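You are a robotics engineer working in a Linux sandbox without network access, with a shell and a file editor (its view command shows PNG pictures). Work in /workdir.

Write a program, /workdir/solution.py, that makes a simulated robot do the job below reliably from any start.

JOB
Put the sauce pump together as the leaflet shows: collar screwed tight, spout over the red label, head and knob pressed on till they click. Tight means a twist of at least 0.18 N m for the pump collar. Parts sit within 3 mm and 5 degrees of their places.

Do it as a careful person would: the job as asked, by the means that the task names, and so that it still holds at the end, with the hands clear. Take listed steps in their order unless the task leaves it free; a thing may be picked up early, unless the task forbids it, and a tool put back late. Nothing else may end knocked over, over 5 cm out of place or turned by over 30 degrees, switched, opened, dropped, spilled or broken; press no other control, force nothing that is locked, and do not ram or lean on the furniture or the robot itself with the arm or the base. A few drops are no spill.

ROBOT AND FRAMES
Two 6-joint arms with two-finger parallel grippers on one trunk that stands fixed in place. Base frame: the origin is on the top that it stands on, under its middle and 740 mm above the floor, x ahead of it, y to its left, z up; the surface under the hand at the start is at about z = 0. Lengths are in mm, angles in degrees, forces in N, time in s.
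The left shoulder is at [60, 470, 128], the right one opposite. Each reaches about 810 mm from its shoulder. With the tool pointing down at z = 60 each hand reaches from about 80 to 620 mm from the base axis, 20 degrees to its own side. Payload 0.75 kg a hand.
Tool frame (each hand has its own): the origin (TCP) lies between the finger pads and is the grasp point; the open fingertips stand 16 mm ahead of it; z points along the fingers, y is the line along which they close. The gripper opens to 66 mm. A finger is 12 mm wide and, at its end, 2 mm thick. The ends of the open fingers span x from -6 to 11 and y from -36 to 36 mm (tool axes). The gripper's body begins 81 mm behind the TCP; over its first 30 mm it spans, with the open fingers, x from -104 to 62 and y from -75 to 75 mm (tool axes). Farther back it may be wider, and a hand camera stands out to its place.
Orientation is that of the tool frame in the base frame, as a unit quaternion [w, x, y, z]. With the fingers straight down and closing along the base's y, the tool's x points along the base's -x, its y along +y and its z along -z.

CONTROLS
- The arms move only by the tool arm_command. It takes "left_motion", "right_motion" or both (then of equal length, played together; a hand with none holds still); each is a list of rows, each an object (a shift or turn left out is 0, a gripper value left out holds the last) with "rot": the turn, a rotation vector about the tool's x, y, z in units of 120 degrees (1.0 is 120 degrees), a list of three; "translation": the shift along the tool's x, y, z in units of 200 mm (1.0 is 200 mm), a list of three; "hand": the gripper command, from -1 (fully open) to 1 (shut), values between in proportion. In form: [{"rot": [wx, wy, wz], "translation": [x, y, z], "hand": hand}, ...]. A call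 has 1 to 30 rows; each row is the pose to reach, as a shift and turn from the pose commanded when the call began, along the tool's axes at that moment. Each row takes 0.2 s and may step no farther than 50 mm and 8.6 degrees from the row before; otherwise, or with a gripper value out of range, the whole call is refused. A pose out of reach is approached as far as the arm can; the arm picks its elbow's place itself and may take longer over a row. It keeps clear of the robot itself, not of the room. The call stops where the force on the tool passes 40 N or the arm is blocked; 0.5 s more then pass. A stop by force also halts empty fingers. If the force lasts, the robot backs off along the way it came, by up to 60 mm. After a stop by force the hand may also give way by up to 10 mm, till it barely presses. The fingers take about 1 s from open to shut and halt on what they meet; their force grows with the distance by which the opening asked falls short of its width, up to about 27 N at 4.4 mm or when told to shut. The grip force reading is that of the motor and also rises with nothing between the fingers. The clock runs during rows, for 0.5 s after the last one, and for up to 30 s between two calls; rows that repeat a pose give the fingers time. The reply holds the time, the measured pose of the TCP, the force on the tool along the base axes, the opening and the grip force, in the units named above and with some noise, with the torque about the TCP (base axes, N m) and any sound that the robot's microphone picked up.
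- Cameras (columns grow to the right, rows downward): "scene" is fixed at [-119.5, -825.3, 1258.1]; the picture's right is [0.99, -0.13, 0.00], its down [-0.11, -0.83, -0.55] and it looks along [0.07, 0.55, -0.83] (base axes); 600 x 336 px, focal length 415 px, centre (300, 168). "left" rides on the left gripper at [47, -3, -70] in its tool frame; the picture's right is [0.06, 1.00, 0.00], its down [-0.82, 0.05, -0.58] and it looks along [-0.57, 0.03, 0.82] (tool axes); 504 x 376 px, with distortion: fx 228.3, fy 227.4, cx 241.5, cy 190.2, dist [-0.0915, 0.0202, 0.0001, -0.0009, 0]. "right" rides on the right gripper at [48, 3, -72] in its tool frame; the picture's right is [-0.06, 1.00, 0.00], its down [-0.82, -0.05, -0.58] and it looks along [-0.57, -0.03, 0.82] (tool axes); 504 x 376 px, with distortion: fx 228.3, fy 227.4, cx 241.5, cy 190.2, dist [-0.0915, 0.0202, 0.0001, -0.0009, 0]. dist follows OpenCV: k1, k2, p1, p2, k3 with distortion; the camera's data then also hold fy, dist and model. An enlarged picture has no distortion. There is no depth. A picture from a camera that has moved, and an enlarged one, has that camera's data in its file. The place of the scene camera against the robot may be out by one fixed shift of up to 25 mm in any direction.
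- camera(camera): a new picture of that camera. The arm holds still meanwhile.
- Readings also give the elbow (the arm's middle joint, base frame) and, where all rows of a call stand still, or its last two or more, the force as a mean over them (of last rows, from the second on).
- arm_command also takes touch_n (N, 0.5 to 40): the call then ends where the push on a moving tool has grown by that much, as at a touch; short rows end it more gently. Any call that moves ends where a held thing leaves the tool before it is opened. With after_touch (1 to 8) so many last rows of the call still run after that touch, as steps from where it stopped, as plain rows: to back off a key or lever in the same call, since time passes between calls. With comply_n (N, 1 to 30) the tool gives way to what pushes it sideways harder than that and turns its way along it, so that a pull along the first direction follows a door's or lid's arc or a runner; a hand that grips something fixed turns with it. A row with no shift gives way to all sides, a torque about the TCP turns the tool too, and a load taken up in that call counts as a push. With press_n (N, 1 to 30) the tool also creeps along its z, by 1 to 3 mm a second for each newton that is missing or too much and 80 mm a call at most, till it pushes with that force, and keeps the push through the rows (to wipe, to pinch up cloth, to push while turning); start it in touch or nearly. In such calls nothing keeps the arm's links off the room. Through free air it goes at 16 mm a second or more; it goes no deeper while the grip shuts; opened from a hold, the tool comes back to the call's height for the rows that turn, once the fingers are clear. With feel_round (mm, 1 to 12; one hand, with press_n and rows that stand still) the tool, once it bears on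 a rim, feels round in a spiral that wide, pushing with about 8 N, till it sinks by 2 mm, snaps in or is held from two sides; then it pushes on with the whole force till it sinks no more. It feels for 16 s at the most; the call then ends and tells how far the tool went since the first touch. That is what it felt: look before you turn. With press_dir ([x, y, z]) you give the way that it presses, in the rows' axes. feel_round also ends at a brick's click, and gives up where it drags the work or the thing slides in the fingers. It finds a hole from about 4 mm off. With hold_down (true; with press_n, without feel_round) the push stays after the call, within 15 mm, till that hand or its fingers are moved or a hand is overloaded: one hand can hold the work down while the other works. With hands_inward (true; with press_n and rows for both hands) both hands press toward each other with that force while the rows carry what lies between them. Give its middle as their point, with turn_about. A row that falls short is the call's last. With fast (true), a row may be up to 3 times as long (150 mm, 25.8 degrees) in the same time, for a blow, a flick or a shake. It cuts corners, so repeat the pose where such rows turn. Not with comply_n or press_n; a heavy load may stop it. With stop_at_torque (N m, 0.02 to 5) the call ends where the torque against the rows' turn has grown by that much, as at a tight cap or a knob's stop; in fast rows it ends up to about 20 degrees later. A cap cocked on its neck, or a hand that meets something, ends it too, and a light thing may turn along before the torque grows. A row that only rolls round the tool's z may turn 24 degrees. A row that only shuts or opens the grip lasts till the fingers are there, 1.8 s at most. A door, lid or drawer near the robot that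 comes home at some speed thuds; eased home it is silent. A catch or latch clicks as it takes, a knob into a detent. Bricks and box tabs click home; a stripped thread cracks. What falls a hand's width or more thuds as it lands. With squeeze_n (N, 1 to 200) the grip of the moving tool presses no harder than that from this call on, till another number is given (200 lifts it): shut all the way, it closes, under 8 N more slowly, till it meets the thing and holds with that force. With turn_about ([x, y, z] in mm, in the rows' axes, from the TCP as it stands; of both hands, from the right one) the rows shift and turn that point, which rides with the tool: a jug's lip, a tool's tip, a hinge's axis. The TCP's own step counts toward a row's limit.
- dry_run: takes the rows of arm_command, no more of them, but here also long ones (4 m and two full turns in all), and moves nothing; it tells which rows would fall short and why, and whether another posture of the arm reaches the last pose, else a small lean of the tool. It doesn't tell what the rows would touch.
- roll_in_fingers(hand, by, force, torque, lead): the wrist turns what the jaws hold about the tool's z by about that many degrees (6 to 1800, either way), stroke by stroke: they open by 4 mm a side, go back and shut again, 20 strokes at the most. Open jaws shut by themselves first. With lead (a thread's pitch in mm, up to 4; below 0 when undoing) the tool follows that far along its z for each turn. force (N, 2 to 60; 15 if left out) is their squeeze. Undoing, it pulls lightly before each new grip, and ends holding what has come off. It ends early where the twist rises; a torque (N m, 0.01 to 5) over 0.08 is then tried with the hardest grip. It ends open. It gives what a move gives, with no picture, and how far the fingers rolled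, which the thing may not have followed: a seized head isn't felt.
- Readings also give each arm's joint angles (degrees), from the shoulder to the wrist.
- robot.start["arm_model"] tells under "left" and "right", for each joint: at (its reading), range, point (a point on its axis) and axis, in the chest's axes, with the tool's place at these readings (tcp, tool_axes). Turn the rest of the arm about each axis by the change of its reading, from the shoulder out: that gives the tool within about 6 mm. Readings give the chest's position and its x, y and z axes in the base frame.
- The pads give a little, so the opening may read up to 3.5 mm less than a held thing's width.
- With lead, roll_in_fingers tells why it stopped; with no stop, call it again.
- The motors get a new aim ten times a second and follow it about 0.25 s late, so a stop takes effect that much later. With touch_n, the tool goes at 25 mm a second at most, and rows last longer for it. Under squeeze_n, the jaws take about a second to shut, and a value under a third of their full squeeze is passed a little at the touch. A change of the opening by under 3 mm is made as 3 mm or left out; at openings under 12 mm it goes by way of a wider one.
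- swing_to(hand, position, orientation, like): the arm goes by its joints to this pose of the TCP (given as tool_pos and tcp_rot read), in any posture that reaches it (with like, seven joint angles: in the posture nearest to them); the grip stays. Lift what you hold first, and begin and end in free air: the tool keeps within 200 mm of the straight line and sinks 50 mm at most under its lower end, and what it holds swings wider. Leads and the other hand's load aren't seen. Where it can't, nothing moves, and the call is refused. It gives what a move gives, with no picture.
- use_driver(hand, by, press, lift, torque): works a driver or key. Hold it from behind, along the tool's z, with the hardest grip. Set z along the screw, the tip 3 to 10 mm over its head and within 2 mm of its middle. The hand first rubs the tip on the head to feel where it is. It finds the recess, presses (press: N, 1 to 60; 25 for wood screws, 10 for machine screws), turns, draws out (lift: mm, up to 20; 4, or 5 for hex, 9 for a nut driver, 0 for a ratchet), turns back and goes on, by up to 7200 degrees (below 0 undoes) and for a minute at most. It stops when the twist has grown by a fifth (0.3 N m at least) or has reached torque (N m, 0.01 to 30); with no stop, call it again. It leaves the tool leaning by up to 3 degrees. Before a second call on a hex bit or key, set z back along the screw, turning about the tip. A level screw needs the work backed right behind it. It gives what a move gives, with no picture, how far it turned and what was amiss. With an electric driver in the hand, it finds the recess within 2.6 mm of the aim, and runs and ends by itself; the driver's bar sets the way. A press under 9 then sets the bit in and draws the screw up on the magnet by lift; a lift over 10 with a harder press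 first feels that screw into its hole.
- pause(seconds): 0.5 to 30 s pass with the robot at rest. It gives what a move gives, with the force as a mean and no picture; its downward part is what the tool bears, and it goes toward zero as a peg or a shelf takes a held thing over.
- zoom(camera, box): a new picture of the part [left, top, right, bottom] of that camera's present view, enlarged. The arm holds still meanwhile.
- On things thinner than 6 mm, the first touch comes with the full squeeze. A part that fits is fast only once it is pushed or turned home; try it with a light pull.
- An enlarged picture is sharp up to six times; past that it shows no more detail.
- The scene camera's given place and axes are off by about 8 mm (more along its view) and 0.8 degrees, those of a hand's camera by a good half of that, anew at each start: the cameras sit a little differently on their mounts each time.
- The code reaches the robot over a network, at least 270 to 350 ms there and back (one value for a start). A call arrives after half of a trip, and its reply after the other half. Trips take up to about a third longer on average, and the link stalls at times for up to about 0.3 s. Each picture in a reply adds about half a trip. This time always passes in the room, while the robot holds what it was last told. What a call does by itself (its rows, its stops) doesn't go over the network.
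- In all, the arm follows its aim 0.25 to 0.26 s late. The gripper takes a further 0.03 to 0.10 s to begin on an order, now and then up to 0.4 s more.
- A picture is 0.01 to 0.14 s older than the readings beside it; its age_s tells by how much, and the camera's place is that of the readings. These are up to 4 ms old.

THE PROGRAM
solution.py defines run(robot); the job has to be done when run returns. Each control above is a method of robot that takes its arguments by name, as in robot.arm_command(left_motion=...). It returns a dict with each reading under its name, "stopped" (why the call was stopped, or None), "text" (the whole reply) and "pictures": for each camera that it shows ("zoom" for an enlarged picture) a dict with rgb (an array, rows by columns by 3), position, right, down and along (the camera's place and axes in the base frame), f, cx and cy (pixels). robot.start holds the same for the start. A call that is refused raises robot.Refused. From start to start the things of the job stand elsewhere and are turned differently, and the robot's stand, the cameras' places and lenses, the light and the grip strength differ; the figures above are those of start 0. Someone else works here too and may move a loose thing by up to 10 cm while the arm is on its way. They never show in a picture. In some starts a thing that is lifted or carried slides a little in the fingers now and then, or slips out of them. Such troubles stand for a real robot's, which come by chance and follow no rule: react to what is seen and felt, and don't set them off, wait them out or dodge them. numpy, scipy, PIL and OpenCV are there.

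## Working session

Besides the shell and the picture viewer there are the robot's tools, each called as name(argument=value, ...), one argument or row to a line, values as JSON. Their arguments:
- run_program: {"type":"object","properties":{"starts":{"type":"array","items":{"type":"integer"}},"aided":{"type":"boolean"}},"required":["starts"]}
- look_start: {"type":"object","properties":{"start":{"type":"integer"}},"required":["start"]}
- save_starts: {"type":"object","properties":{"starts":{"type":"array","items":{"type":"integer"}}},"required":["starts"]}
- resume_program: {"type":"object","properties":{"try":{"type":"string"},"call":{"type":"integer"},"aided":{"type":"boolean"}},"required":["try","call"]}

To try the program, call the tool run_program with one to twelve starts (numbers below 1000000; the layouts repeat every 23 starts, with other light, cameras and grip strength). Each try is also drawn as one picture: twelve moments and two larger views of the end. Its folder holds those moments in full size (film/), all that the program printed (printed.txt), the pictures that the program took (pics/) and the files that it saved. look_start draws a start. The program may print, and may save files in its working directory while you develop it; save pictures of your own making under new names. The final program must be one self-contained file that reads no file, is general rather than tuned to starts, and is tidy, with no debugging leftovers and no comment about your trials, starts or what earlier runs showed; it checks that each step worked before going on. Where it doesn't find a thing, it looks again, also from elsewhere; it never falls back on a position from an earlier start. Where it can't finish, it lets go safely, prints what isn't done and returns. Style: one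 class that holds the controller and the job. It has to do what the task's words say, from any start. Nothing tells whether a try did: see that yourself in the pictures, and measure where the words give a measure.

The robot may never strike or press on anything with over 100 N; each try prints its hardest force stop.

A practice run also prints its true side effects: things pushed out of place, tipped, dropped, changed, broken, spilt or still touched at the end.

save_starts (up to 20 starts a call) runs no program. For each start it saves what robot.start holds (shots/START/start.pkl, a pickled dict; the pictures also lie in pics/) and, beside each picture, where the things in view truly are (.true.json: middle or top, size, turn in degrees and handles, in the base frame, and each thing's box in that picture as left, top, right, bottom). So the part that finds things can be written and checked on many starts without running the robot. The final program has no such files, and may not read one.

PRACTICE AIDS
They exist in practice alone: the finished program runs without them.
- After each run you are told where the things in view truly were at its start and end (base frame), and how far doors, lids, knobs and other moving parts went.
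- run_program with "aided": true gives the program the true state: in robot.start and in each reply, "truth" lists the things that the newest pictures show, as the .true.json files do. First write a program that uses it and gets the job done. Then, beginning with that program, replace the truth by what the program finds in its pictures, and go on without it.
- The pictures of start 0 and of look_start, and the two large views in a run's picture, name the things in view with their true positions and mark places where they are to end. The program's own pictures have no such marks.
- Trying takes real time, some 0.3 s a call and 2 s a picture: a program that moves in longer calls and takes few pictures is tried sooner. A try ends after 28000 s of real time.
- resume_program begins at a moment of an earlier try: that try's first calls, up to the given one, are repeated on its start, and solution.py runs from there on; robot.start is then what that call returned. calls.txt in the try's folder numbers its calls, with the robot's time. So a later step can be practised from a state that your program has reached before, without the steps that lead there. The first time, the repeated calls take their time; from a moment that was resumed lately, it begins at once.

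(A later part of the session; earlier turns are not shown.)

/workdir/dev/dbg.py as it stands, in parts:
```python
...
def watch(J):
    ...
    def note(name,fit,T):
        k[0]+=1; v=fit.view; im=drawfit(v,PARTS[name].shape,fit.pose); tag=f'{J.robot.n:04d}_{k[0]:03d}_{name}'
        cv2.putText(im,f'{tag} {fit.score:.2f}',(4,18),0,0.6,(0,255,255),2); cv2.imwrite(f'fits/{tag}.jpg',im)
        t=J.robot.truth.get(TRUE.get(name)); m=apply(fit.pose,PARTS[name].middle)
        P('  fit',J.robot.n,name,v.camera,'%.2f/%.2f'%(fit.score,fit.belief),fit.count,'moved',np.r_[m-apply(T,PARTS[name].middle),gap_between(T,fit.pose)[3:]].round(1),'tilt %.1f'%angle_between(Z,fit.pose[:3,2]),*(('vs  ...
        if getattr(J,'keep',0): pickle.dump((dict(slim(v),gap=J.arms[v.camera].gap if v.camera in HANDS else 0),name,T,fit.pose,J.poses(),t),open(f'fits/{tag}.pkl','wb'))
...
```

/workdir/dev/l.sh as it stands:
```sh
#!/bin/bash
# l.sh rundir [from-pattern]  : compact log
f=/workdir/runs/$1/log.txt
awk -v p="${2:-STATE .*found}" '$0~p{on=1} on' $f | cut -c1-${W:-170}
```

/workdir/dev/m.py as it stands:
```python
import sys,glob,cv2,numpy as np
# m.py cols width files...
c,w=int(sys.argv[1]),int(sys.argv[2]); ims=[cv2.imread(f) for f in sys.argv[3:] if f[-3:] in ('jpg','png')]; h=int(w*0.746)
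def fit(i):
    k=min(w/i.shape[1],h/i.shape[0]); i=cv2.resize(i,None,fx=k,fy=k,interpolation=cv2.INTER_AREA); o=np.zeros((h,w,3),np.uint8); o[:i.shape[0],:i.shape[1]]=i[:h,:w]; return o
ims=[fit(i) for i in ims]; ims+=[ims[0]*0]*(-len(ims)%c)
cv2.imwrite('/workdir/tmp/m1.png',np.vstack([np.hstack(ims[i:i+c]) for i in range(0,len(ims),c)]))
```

run_program(
  starts=[6],
  aided=true,
)

```text
start 6: the program ran to its end; ended at 1030 s after 425 calls; force stops 0; side effects: sauce pump ring is still touched; picture: runs/023_start6/film.png
truly, at the start (base frame, mm): sauce crock middle [150.0, 52.0, 60.0], turned 41.0 degrees; crock lid middle [-129.0, -205.0, 23.0], turned 53.0 degrees; pump cylinder middle [117.0, 360.0, 64.0], turned -116.0 degrees; valve ball middle [330.0, 155.0, 16.0], turned 140.0 degrees; pump spring middle [340.0, 46.0, 31.0], turned -175.0 degrees; pump piston middle [387.0, 284.0, 51.0], turned 111.0 degrees; portion ring middle [267.0, 182.0, 15.0], turned 45.0 degrees; pump collar middle [223.0, -51.0, 13.0], turned -101.0 degrees; spout head middle [372.0, 233.0, 28.0], turned 45.0 degrees; pump knob middle [-103.0, -340.0, 17.0], turned -35.0 degrees; blue peg board middle [311.0, 226.0, 27.0], turned 45.0 degrees; glass cloth middle [432.0, 489.0, 24.0], its own corners [[409.0, 392.0, 13.0], [349.0, 513.0, 1.0], [442.0, 507.0, 58.0], [584.0, 455.0, 2.0]], 25% lying open
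truly, at the end (base frame, mm): sauce crock middle [150.0, 51.0, 60.0], turned 38.0 degrees; crock lid middle [150.0, 7.0, 132.0], turned -143.0 degrees; pump cylinder middle [149.0, 12.0, 93.0], turned 69.0 degrees; valve ball middle [148.0, 18.0, 48.0], turned -62.0 degrees; pump piston middle [151.0, 2.0, 163.0], turned 24.0 degrees; portion ring middle [297.0, 470.0, 306.0], turned 45.0 degrees; pump collar middle [150.0, 5.0, 148.0], turned -105.0 degrees; spout head middle [372.0, 233.0, 28.0], turned 45.0 degrees; pump knob middle [-103.0, -340.0, 17.0], turned -35.0 degrees; glass cloth middle [432.0, 489.0, 24.0], its own corners [[409.0, 392.0, 13.0], [349.0, 513.0, 1.0], [442.0, 507.0, 58.0], [584.0, 455.0, 2.0]], 25% lying open; blue peg board middle [311.0, 226.0, 27.0], turned 45.0 degrees
Not done: ring, head, knob
```

```bash
cd /workdir; dev/l.sh 023_start6 | grep -v "^  TRUE crock\|^  ERR\|^STATE" | sed 's/ vs truth/ vT/; s/ tilt / t/' | cut -c1-150 | sed -n '1,175p' | grep -v "st h[0-9]"
```

```text
off [3.16 0.34 0.  ] yaw -0.5214581618781722
grip lid right (0, 21, 0) 64 0.92
  fit 90 lid right 0.74/0.74 245 moved [ 0.5 -0.4  1.2  0.1 -0.1  0.1] t0.4 vT [-1.3  0.8  1. ] 0
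  fit 92 lid right 0.75/0.75 261 moved [-0.2  0.1  0.3 -0.  -0.  -0.1] t0.4 vT [-1.5  0.9  1.3] 0
at grip [-0.21 -0.04  0.43 -0.11 -0.02  0.13]
gap 43.7 44 26.8
  fit 97 lid right 0.69/0.69 304 moved [-0.1 -0.1 -0.1  0.   0.  -0.1] t0.5 vT [-1.1  0.2  1.7] 1
  fit 100 lid right 0.52/0.52 298 moved [ 0.1  0.1 -3.1  0.  -0.   0.5] t0.5 vT [1.7 0.  0.3] 0
  fit 101 crock right 0.67/0.00 91 moved [-0.8 -1.1 -0.   0.  -0.   0.1] t0.0 vT [ 2.4 -0.7 -0. ] 0
  fit 103 lid right 0.64/0.64 297 moved [-0.1 -0.1 -0.  -0.1  0.   0.2] t0.1 vT [1.2 0.5 0.7] 0
  fit 108 lid right 0.61/0.61 298 moved [-0. -0. -0. -0. -0.  0.] t0.0 vT [1.3 0.4 0.7] 0
  st h-1 110 lag [ 0.   1.   2.   0.3 -0.2  0.1] F [0.1, 0.0, -2.0] M [-0.06, 0.03, -0.02] gap 43.7  []
  st h-4 111 lag [-0.1  1.2  4.8  0.4 -0.1  0.1] F [0.7, 12.2, 6.9] M [-0.43, -0.06, -0.03] gap 43.7  []
  fit 117 crock right 0.83/0.28 78 moved [-0.2  0.2  0.1  0.1 -0.   0.2] t0.1 vT [ 2.2 -0.6  0.1] 0
  fit 118 lid right 0.77/0.77 531 moved [ 0.6 -0.4  0.4  0.   0.1 -0.1] t0.1 vT [ 1.8 -1.1 -0.1] 0
inspect lid [ 0.5 -0.3  0.4] 0.1
cpu 70 mem 635
  TRUE lid ([151.0, 52.0, 127.0], [112.0, 141.0], -139.0, 0)
grip cylinder left (-45, 127, 0) 59 0.47
  fit 123 cylinder left 0.81/0.81 223 moved [-0.2 -0.6 -0.4 -0.1 -0.1  0.1] t0.2 vT [ 1.7 -0.4 -0.6] 0
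  fit 125 cylinder left 0.82/0.82 243 moved [ 0.   0.2 -0.1  0.1 -0.  -0. ] t0.2 vT [ 1.7 -0.2 -0.6] 0
at grip [-0.7  -0.23 -0.33  0.37 -0.25 -0.3 ]
gap 36.9 39 26.7
  fit 130 cylinder left 0.79/0.79 151 moved [ 0.2  0.   0.   0.1 -0.2  0. ] t0.2 vT [ 1.9 -0.2 -1.2] 0
  fit 133 cylinder left 0.79/0.79 149 moved [-0.1  0.1  0.1  0.1  0.1  0.1] t0.2 vT [-1.1  1.4 -0.3] 0
  fit 134 lid left 0.78/0.78 283 moved [-2.4  1.3  0.3 -0.1 -0.1  0.2] t0.1 vT [-1.2  0.6 -0.2] 0
  fit 136 cylinder left 0.81/0.81 151 moved [ 0.   0.2  0.1  0.2 -0.   0.1] t0.1 vT [-1.1 -0.1 -0. ] 0
  fit 140 cylinder left 0.77/0.77 163 moved [ 1.3  0.1  0.3  0.1 -1.1 -0.2] t1.1 vT [0.5 0.1 0.3] 0
  fit 148 cylinder left 0.75/0.75 167 moved [ 0.3  0.6  0.1  0.6 -0.2  0.2] t0.4 vT [0.5 0.8 0.1] 1
  fit 151 cylinder left 0.69/0.69 169 moved [ 1.1 -0.4  0.2 -0.5 -1.  -0.3] t1.0 vT [1.2 0.5 1. ] 1
  st h-2 165 lag [ 0.2 -1.1  4.  -0.5 -0.1 -0.3] F [3.0, -2.5, 2.7] M [0.04, 0.0, -0.08] gap 36.9  []
  st h-4 166 lag [ 0.2 -1.2  5.9 -0.8  0.1 -0.3] F [2.4, -0.4, 3.8] M [-0.04, -0.01, -0.17] gap 36.9  []
  fit 172 lid left 0.81/0.81 211 moved [-0.2 -1.5  0.7 -0.2 -0.  -0.2] t0.2 vT [-0.4  0.1  0.2] 0
  fit 173 cylinder left 0.80/0.80 162 moved [ 0.3 -0.  -0.3  0.   0.2 -0. ] t0.2 vT [-0.1  0.1 -0.3] 0
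inspect cylinder [ 0.1 -0.  -0.3] 0.2
cpu 83 mem 635
  TRUE cylinder ([150.0, 51.0, 87.0], [23.0, 151.0], 73.0, 0)
grip ball left (0, 10, 0) 35 0.97
  fit 176 ball left 0.60/0.60 112 moved [-0.9  0.5  0.1  0.   0.  -0. ] t0.0 vT [ 0.7 -0.8 -0.4] 0
  fit 178 ball left 0.63/0.63 144 moved [-0.2 -0.2  0.2  0.   0.  -0. ] t0.0 vT [ 0.5 -1.  -0.2] 0
at grip [-0.91  0.97 -0.34  0.14 -0.16 -0.19]
gap 13.3 15 27.4
  fit 185 ball left 0.37/0.37 145 moved [ 0.3  0.2  0.2  0.  -0.  -0. ] t0.4 vT [ 0.7 -0.8  0.1] 11
  fit 187 ball left 0.44/0.44 153 moved [-0.   0.3  0.3 -0.   0.  -0. ] t0.2 vT [-0.1  0.   0.7] 11
  fit 188 cylinder left 0.61/0.61 124 moved [ 0.5 -0.3  0.1  0.   0.  -0. ] t0.0 vT [ 0.1 -0.2  0.1] 0
  fit 190 ball left 0.43/0.43 154 moved [-0.   0.1  0.1 -0.   0.   0. ] t0.0 vT [ 0.5 -0.3  0.8] 11
  fit 193 ball left 0.45/0.45 154 moved [ 0.   0.1  0.1  0.  -0.   0. ] t0.2 vT [0.  0.1 0.5] 11
  fit 200 cylinder left 0.96/0.96 144 moved [-0.5  0.7 -0.2  0.  -0.  -0. ] t0.0 vT [-0.4  0.5 -0.2] 0
  fit 201 ball left 0.00/0.00 0 moved [ 0.  0.  0. -0. -0.  0.] t0.0 vT [-0.4  0.5  0. ] 90
cpu 85 mem 635
  TRUE ball ([150.0, 51.0, 42.0], [31.0, 52.0], 60.0, 90)
grip spring left (0, 54, 0) 44 0.98
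  fit 204 spring left 0.64/0.64 715 moved [-2.8  0.1 -0.  -0.3 -1.4 -0. ] t1.3 vT [ 0.2 -0.9 -0.1] 0
  fit 206 spring left 0.61/0.61 779 moved [ 0.4  0.2 -0.3 -0.2 -0.  -0. ] t1.4 vT [ 0.6 -0.8 -0.4] 0
at grip [-0.91 -0.72  1.23 -0.12 -0.13 -0.03]
gap 22.9 24 27.1
  fit 214 spring left 0.61/0.61 650 moved [ 0.2  0.1  0.  -0.1  1.1 -0. ] t0.6 vT [ 0.7 -2.  -0.1] 0
  fit 216 spring left 0.59/0.59 689 moved [-0.1 -0.   0.1 -0.   0.3  0. ] t0.4 vT [ 0.3 -0.6 -0.3] 0
  fit 217 cylinder left 0.65/0.65 162 moved [ 0.2 -0.8 -0.   0.   0.  -0. ] t0.0 vT [-0.2 -0.3 -0. ] 0
  fit 219 spring left 0.62/0.62 691 moved [-0.   0.   0.2 -0.1 -0.1 -0. ] t0.4 vT [ 0.2 -0.8 -0.8] 0
  fit 223 spring left 0.55/0.55 688 moved [ 0.1 -0.1 -0.2 -0.  -0.1 -0. ] t0.3 vT [ 0.3 -0.6 -0.4] 1
  fit 237 cylinder left 0.89/0.89 156 moved [-0.7  1.1 -0.4 -0.  -0.   0. ] t0.0 vT [-0.8 -0.2 -0.4] 0
  fit 238 spring left 0.00/0.00 0 moved [0. 0. 0. 0. 0. 0.] t0.0 vT [-0.8  0.8  0. ] 0
cpu 91 mem 635
  TRUE spring ([150.0, 51.0, 90.0], [59.0, 121.0], 114.0, 0)
grip piston left (0, 64, 0) 34 0.99
  fit 241 piston left 0.59/0.59 213 moved [-0.1 -0.1  2.2 -0.7 -1.5  0. ] t0.5 vT [ 2.1 -1.2  1.6] 0
  fit 243 piston left 0.73/0.73 232 moved [-0.1  0.2 -0.1 -0.1  0.  -0. ] t0.6 vT [ 2.  -0.9  1.5] 0
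at grip [ 0.51 -0.4  -0.83 -0.05 -0.17 -0.01]
gap 12.5 14 27.1
  fit 249 piston left 0.70/0.70 178 moved [-0.2 -0.  -0.1 -0.2  0.  -0. ] t0.5 vT [ 1.9 -1.4  1.5] 0
  fit 251 piston left 0.69/0.69 193 moved [-0.1 -0.   0.  -0.   0.2  0. ] t0.1 vT [-0.4 -0.7  1.8] 1
  fit 252 cylinder left 0.86/0.86 143 moved [-0.1 -0.7 -0.2  0.   0.  -0. ] t0.0 vT [-0.9 -0.9 -0.2] 0
  fit 254 piston left 0.68/0.68 188 moved [ 0. -0.  0. -0. -0. -0.] t0.3 vT [ 0.2 -0.4  1.2] 0
  fit 259 piston left 0.69/0.69 189 moved [ 0.   0.  -0.   0.  -0.1  0. ] t0.3 vT [-0.5 -0.6  1.7] 0
  st h-3 266 lag [ 0.4 -0.7  4.4 -0.4 -0.2 -0.1] F [0.5, -3.8, 3.4] M [-0.06, -0.07, 0.07] gap 12.7  []
  st h-4 267 lag [ 0.3 -0.3  5.5 -0.8 -0.1  0.1] F [-0.6, 1.6, 1.1] M [-0.2, -0.02, 0.02] gap 12.7  []
  fit 273 lid left 0.80/0.80 311 moved [ 0.6 -0.1  0.9 -0.2  0.1  0. ] t0.2 vT [-0.3 -1.   0.4] 0
  fit 274 piston left 0.62/0.62 199 moved [-0.7 -0.7  0.7  0.   0.3 -0. ] t0.3 vT [ 0.1 -0.7  0.7] 0
inspect piston [-0.9 -0.7  0.7] 0.3
cpu 94 mem 635
  TRUE piston ([149.0, 51.0, 158.0], [115.0, 201.0], 27.0, 0)
grip collar left (0, 15, 0) 66.0 0.91
  fit 277 collar left 0.64/0.64 273 moved [-0.1 -1.3  0.8  0.1 -0.   0. ] t0.1 vT [-0.1 -1.8  0.6] 0
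  fit 279 collar left 0.63/0.63 308 moved [-0.1  0.2  0.2  0.  -0.1 -0. ] t0.2 vT [-0.2 -1.5  0.9] 0
at grip [ 1.19 -0.26  0.34 -0.1  -0.19 -0.29]
gap 51.5 54 26.9
  fit 285 collar left 0.64/0.64 304 moved [ 0.1 -0.3  0.9 -0.6  0.1 -0. ] t0.2 vT [-0.2 -1.   1.5] 0
  fit 287 collar left 0.63/0.63 302 moved [-0.  -0.   0.1  0.   0.  -0. ] t0.2 vT [-0.5  0.2  1.1] 0
  fit 288 piston left 0.62/0.62 107 moved [-1.4 -0.5  0.8 -0.4  0.8  0. ] t0.9 vT [-0.6 -0.5  0.8] 0
  fit 290 collar left 0.64/0.64 303 moved [-0.   0.   0.  -0.1  0.1 -0. ] t0.2 vT [ 0.2 -0.2  0.9] 0
  fit 292 collar left 0.59/0.59 302 moved [ 0.1 -0.1 -0.1  0.2 -0.   0. ] t0.2 vT [ 0.8 -0.6  0.9] 0
  fit 307 lid left 0.82/0.82 125 moved [ 0.5  0.7  0.8 -0.1 -0.  -0.2] t0.1 vT [-0.5 -0.5  0.3] 0
  fit 308 collar left 0.61/0.61 299 moved [ 0.1 -0.3  0.   0.   0.   0. ] t0.0 vT [-0.4 -0.8  1. ] 0
inspect collar [ 0.1 -0.3  8. ] 0.0
screw left -315 0.0
  fit 312 collar left 0.62/0.62 246 moved [-1.   0.8 -0.2 -0.1 -0.1 -0. ] t0.1 vT [-1.5  0.3  0.9] 0
  st a-45 45 316 lag [ 0.2  0.2  2.8 -0.3  0.2 -0. ] F [0.0, 3.1, 0.1] M [0.01, 0.0, 0.02] gap 52.8  []
  st a-90 90 317 lag [ 0.7  0.   2.8 -0.3  0.1 -0. ] F [1.3, -2.9, 5.2] M [0.24, -0.09, 0.02] gap 52.8  []
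  st a-135 135 318 lag [ 1.2 -0.4  2.8 -0.2  0.1 -0. ] F [2.0, -7.0, 6.2] M [0.31, 0.02, 0.0] gap 52.8  []
  st a-180 180 319 lag [ 1.1 -0.8  2.8 -0.5  0.   0.3] F [0.6, -1.7, 1.4] M [0.11, 0.16, 0.11] gap 52.8  []
  st a-225 225 320 lag [ 0.4 -0.6  3.2 -0.9 -0.  -0. ] F [0.5, 4.5, 0.1] M [-0.15, 0.06, -0.04] gap 52.8  []
  st a-270 270 321 lag [-0.  -0.9  3.3 -0.6  0.2  0.1] F [1.2, -1.9, 1.5] M [0.21, -0.02, 0.05] gap 52.8  []
  st a-315 315 322 lag [-0.2 -0.4  2.8 -0.7 -0.  -0. ] F [-0.4, 0.7, 1.0] M [0.07, -0.15, 0.02] gap 52.8  []
  st a-45 360 332 lag [ 0.4 -0.3  3.5 -0.3 -0.1  0.5] F [0.5, -2.4, 6.9] M [0.61, 0.41, 0.11] gap 51.5  []
  st a-90 405 333 lag [ 0.5 -0.1  3.3 -0.3 -0.3  0.1] F [0.6, 0.4, 4.2] M [0.05, -0.05, 0.01] gap 51.5  []
  st a-135 450 334 lag [ 1.1 -0.5  3.5 -0.3 -0.1  0.2] F [-0.7, 0.4, 2.4] M [0.01, 0.17, 0.03] gap 51.5  []
  st a-180 495 335 lag [ 1.4 -0.7  3.8 -0.6  0.1  0.6] F [1.5, -1.0, 6.1] M [0.29, 0.56, 0.04] gap 51.5  []
  st a-225 540 336 lag [ 0.9 -1.1  4.1 -0.8 -0.1  0.6] F [-0.8, 1.8, 1.3] M [0.13, -0.01, 0.13] gap 51.2  []
  st a-270 585 337 lag [ 0.5 -1.2  3.8 -0.6 -0.2  0.4] F [0.8, -0.4, 3.1] M [0.38, -0.09, 0.02] gap 51.2  []
  st a-315 630 338 lag [ 0.2 -1.2  3.8 -0.5  0.   0.6] F [-0.2, 1.3, 3.8] M [0.25, 0.12, 0.09] gap 51.2  []
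  st a-45 675 346 lag [ 1.2  0.9  1.6 -0.1 -0.3  0.1] F [-1.1, 5.8, 1.0] M [-0.06, 0.18, 0.09] gap 52.8  []
  st a-90 720 347 lag [ 2.3 -0.2  1.8 -0.3 -0.2 -0. ] F [1.6, -4.0, 6.8] M [0.22, -0.05, -0.01] gap 52.8  []
  st a-135 765 348 lag [ 2.1 -1.6  1.9 -0.5 -0.2 -0. ] F [3.4, -8.6, 6.5] M [0.34, 0.0, -0.04] gap 52.8  []
  st a-180 810 349 lag [ 1.1 -1.7  1.9 -0.7  0.   0.1] F [0.0, -0.9, -0.8] M [-0.14, 0.1, 0.1] gap 52.8  []
  st a-225 855 350 lag [-0.  -1.2  2.3 -0.9 -0.  -0.2] F [0.3, -1.3, 1.6] M [0.16, 0.0, 0.11] gap 52.8  []
  st a-270 900 351 lag [-0.6 -0.3  2.2 -0.6 -0.  -0.1] F [-0.6, 1.4, 0.7] M [0.13, 0.16, -0.03] gap 52.8  []
  st a-315 945 352 lag [-0.4  0.2  1.7 -0.6  0.1 -0.1] F [-1.2, 4.6, 0.0] M [-0.04, -0.21, 0.06] gap 52.8  []
  st a-45 990 358 lag [ 0.9  0.5  3.6 -0.1 -0.   0.4] F [-0.9, 2.6, -0.5] M [0.1, 0.22, 0.01] gap 51.5  []
  st a-90 1035 359 lag [ 1.9 -0.1  3.6 -0.2 -0.2  0.1] F [1.7, -4.2, 3.7] M [-0.06, 0.0, -0.03] gap 51.5  []
  st a-135 1080 360 lag [ 2.  -1.   3.7 -0.5 -0.2  0.3] F [1.3, -4.3, 5.6] M [0.12, 0.07, 0.11] gap 51.5  []
stopped stopped in row 4 (left hand): the torque grew by the amount asked; the commanded pose is now the measured one
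  st a-180 1125 361 lag [ 3.5 -0.9  3.5 -0.5  0.2 34.3] F [1.3, -1.4, -0.2] M [0.12, 0.04, -0.53] gap 51.2 stopped in row 4 (left hand): the torque gr
  fit 366 lid left 0.80/0.80 162 moved [ 1.1 -1.5  1.  -0.1  0.  -2.4] t0.1 vT [-0.4 -0.2  0.5] 0
  fit 367 collar left 0.65/0.65 289 moved [ 0.2 -0.1  0.7 -0.   0.   0. ] t0.0 vT [-0.3 -0.3  0.7] 0
inspect collar [ 0.2 -0.1  0.7] 0.0
cpu 98 mem 635
  TRUE collar ([150.0, 51.0, 142.0], [129.0, 155.0], -103.0, 0)
grip ring left (0, 10.5, 0) 48 0.98
  fit 370 ring left 0.76/0.76 229 moved [-0.5  0.2  0.6 -0.   0.  -0. ] t0.5 vT [ 1.2 -0.1  0.1] 0
  fit 372 ring left 0.74/0.74 301 moved [ 0.   0.1  0.2 -0.  -0.  -0. ] t0.5 vT [1.2 0.  0.2] 0
at grip [-0.4   0.86 -0.26  0.2   0.02  0.  ]
gap 26.3 28 27.5
  fit 377 ring left 0.70/0.70 305 moved [ 0.1  0.  -0.2 -0.1  0.3 -0. ] t0.2 vT [ 1.2 -0.9 -0.2] 0
  fit 379 ring left 0.61/0.61 299 moved [-0.1  0.8 -4.1  0.4  0.3  0. ] t0.2 vT [-0.  -0.9  0.3] 0
  fit 380 piston left 0.70/0.70 74 moved [-0.4 -0.7  0.9 -0.2  0.2 -0. ] t0.2 vT [ 0.1 -0.9  0.9] 0
  fit 382 ring left 0.64/0.64 312 moved [-0.   0.1  0.1 -0.2 -0.1  0. ] t0.1 vT [ 0.6 -1.2  0.5] 1
  fit 388 ring left 0.63/0.63 312 moved [ 0.   0.   0.1 -0.1 -0.  -0. ] t0.2 vT [-0.3 -1.1 -0.4] 1
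```

```bash
cd /workdir; dev/l.sh 023_start6 "fit 388" | grep -v "^  TRUE crock\|^  ERR" | sed 's/ vs truth/ vT/; s/ tilt / t/' | cut -c1-170 | head -50; python3 dev/m.py 4 400 runs/023_start6/fits/0{200,201,237,238,379,380,388}* runs/023_start6/fits/04*
```

```text
  fit 388 ring left 0.63/0.63 312 moved [ 0.   0.   0.1 -0.1 -0.  -0. ] t0.2 vT [-0.3 -1.1 -0.4] 1
  st h43 389 lag [-1.9 -0.5  0.3 -0.  -0.  -0.2] F [-0.6, 6.2, -4.1] M [-0.1, -0.07, 0.06] gap 26.3  []
  st h37 390 lag [-0.6 -1.1  1.7 -0.3 -0.1  0.1] F [-0.1, 0.4, 0.5] M [0.06, -0.07, 0.02] gap 26.3  []
  st h31 392 lag [-0.6  0.   1.1  0.1 -0.   0.2] F [-0.4, -0.7, -0.2] M [0.06, -0.07, 0.02] gap 26.3  []
  st h25 393 lag [ 0.4 -1.1  2.6 -0.3 -0.2  0.2] F [1.6, -7.9, 6.1] M [0.16, 0.08, -0.05] gap 26.3  []
  st h19 397 lag [ 0.5 -0.8  4.7 -0.7 -0.2  0.1] F [-0.8, 1.2, 1.7] M [-0.02, -0.04, -0.03] gap 26.3  []
  st h13 401 lag [ 0.3 -0.5  7.2 -0.8 -0.2  0.2] F [-0.7, 2.2, 2.3] M [-0.03, -0.05, 0.0] gap 26.3  []
TROUBLE the ring would not go in
cpu 100 mem 635
STATE 402_trouble call 402
  fit 406 ring left 0.65/0.65 313 moved [-0.1 -0.   0.   0.   0.2  0. ] t0.8 vT [-0.8 -1.2  0.1] 0
  fit 407 piston left 0.16/0.16 62 moved [-0.8 -0.3 -0.  -0.   0.   0. ] t0.0 vT [-2.6 47.9 -5. ] 8
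TROUBLE the piston is not where it was
cpu 101 mem 635
STATE 407_trouble call 407
  fit 411 ring left 0.63/0.63 314 moved [-0.  -0.   0.  -0.1  0.2  0. ] t0.1 vT [-0.4 -0.7  0.8] 1
  fit 412 piston left 0.18/0.18 62 moved [ 2.1 -0.2  0.  -0.  -0.  -0. ] t0.0 vT [ 0.3 48.  -5. ] 8
TROUBLE the piston is not where it was
cpu 102 mem 635
STATE 412_trouble call 412
  fit 416 ring left 0.64/0.64 314 moved [ 0.   0.  -0.1 -0.1  0.  -0. ] t0.2 vT [-0.6 -0.9  0.4] 1
  fit 417 piston left 0.13/0.13 65 moved [-1.  -0.2 -0.   0.  -0.  -0. ] t0.0 vT [-2.8 48.1 -5. ] 8
TROUBLE the piston is not where it was
cpu 103 mem 635
STATE 417_trouble call 417
  fit 421 ring left 0.64/0.64 315 moved [-0.   0.   0.   0.   0.1  0. ] t0.3 vT [-0.5 -0.4  0.4] 1
  fit 422 piston left 0.13/0.13 64 moved [-0.6 -2.1  0.  -0.   0.   0. ] t0.0 vT [-2.3 46.1 -5. ] 8
TROUBLE the piston is not where it was
cpu 103 mem 635
STATE 422_trouble call 422
END
```

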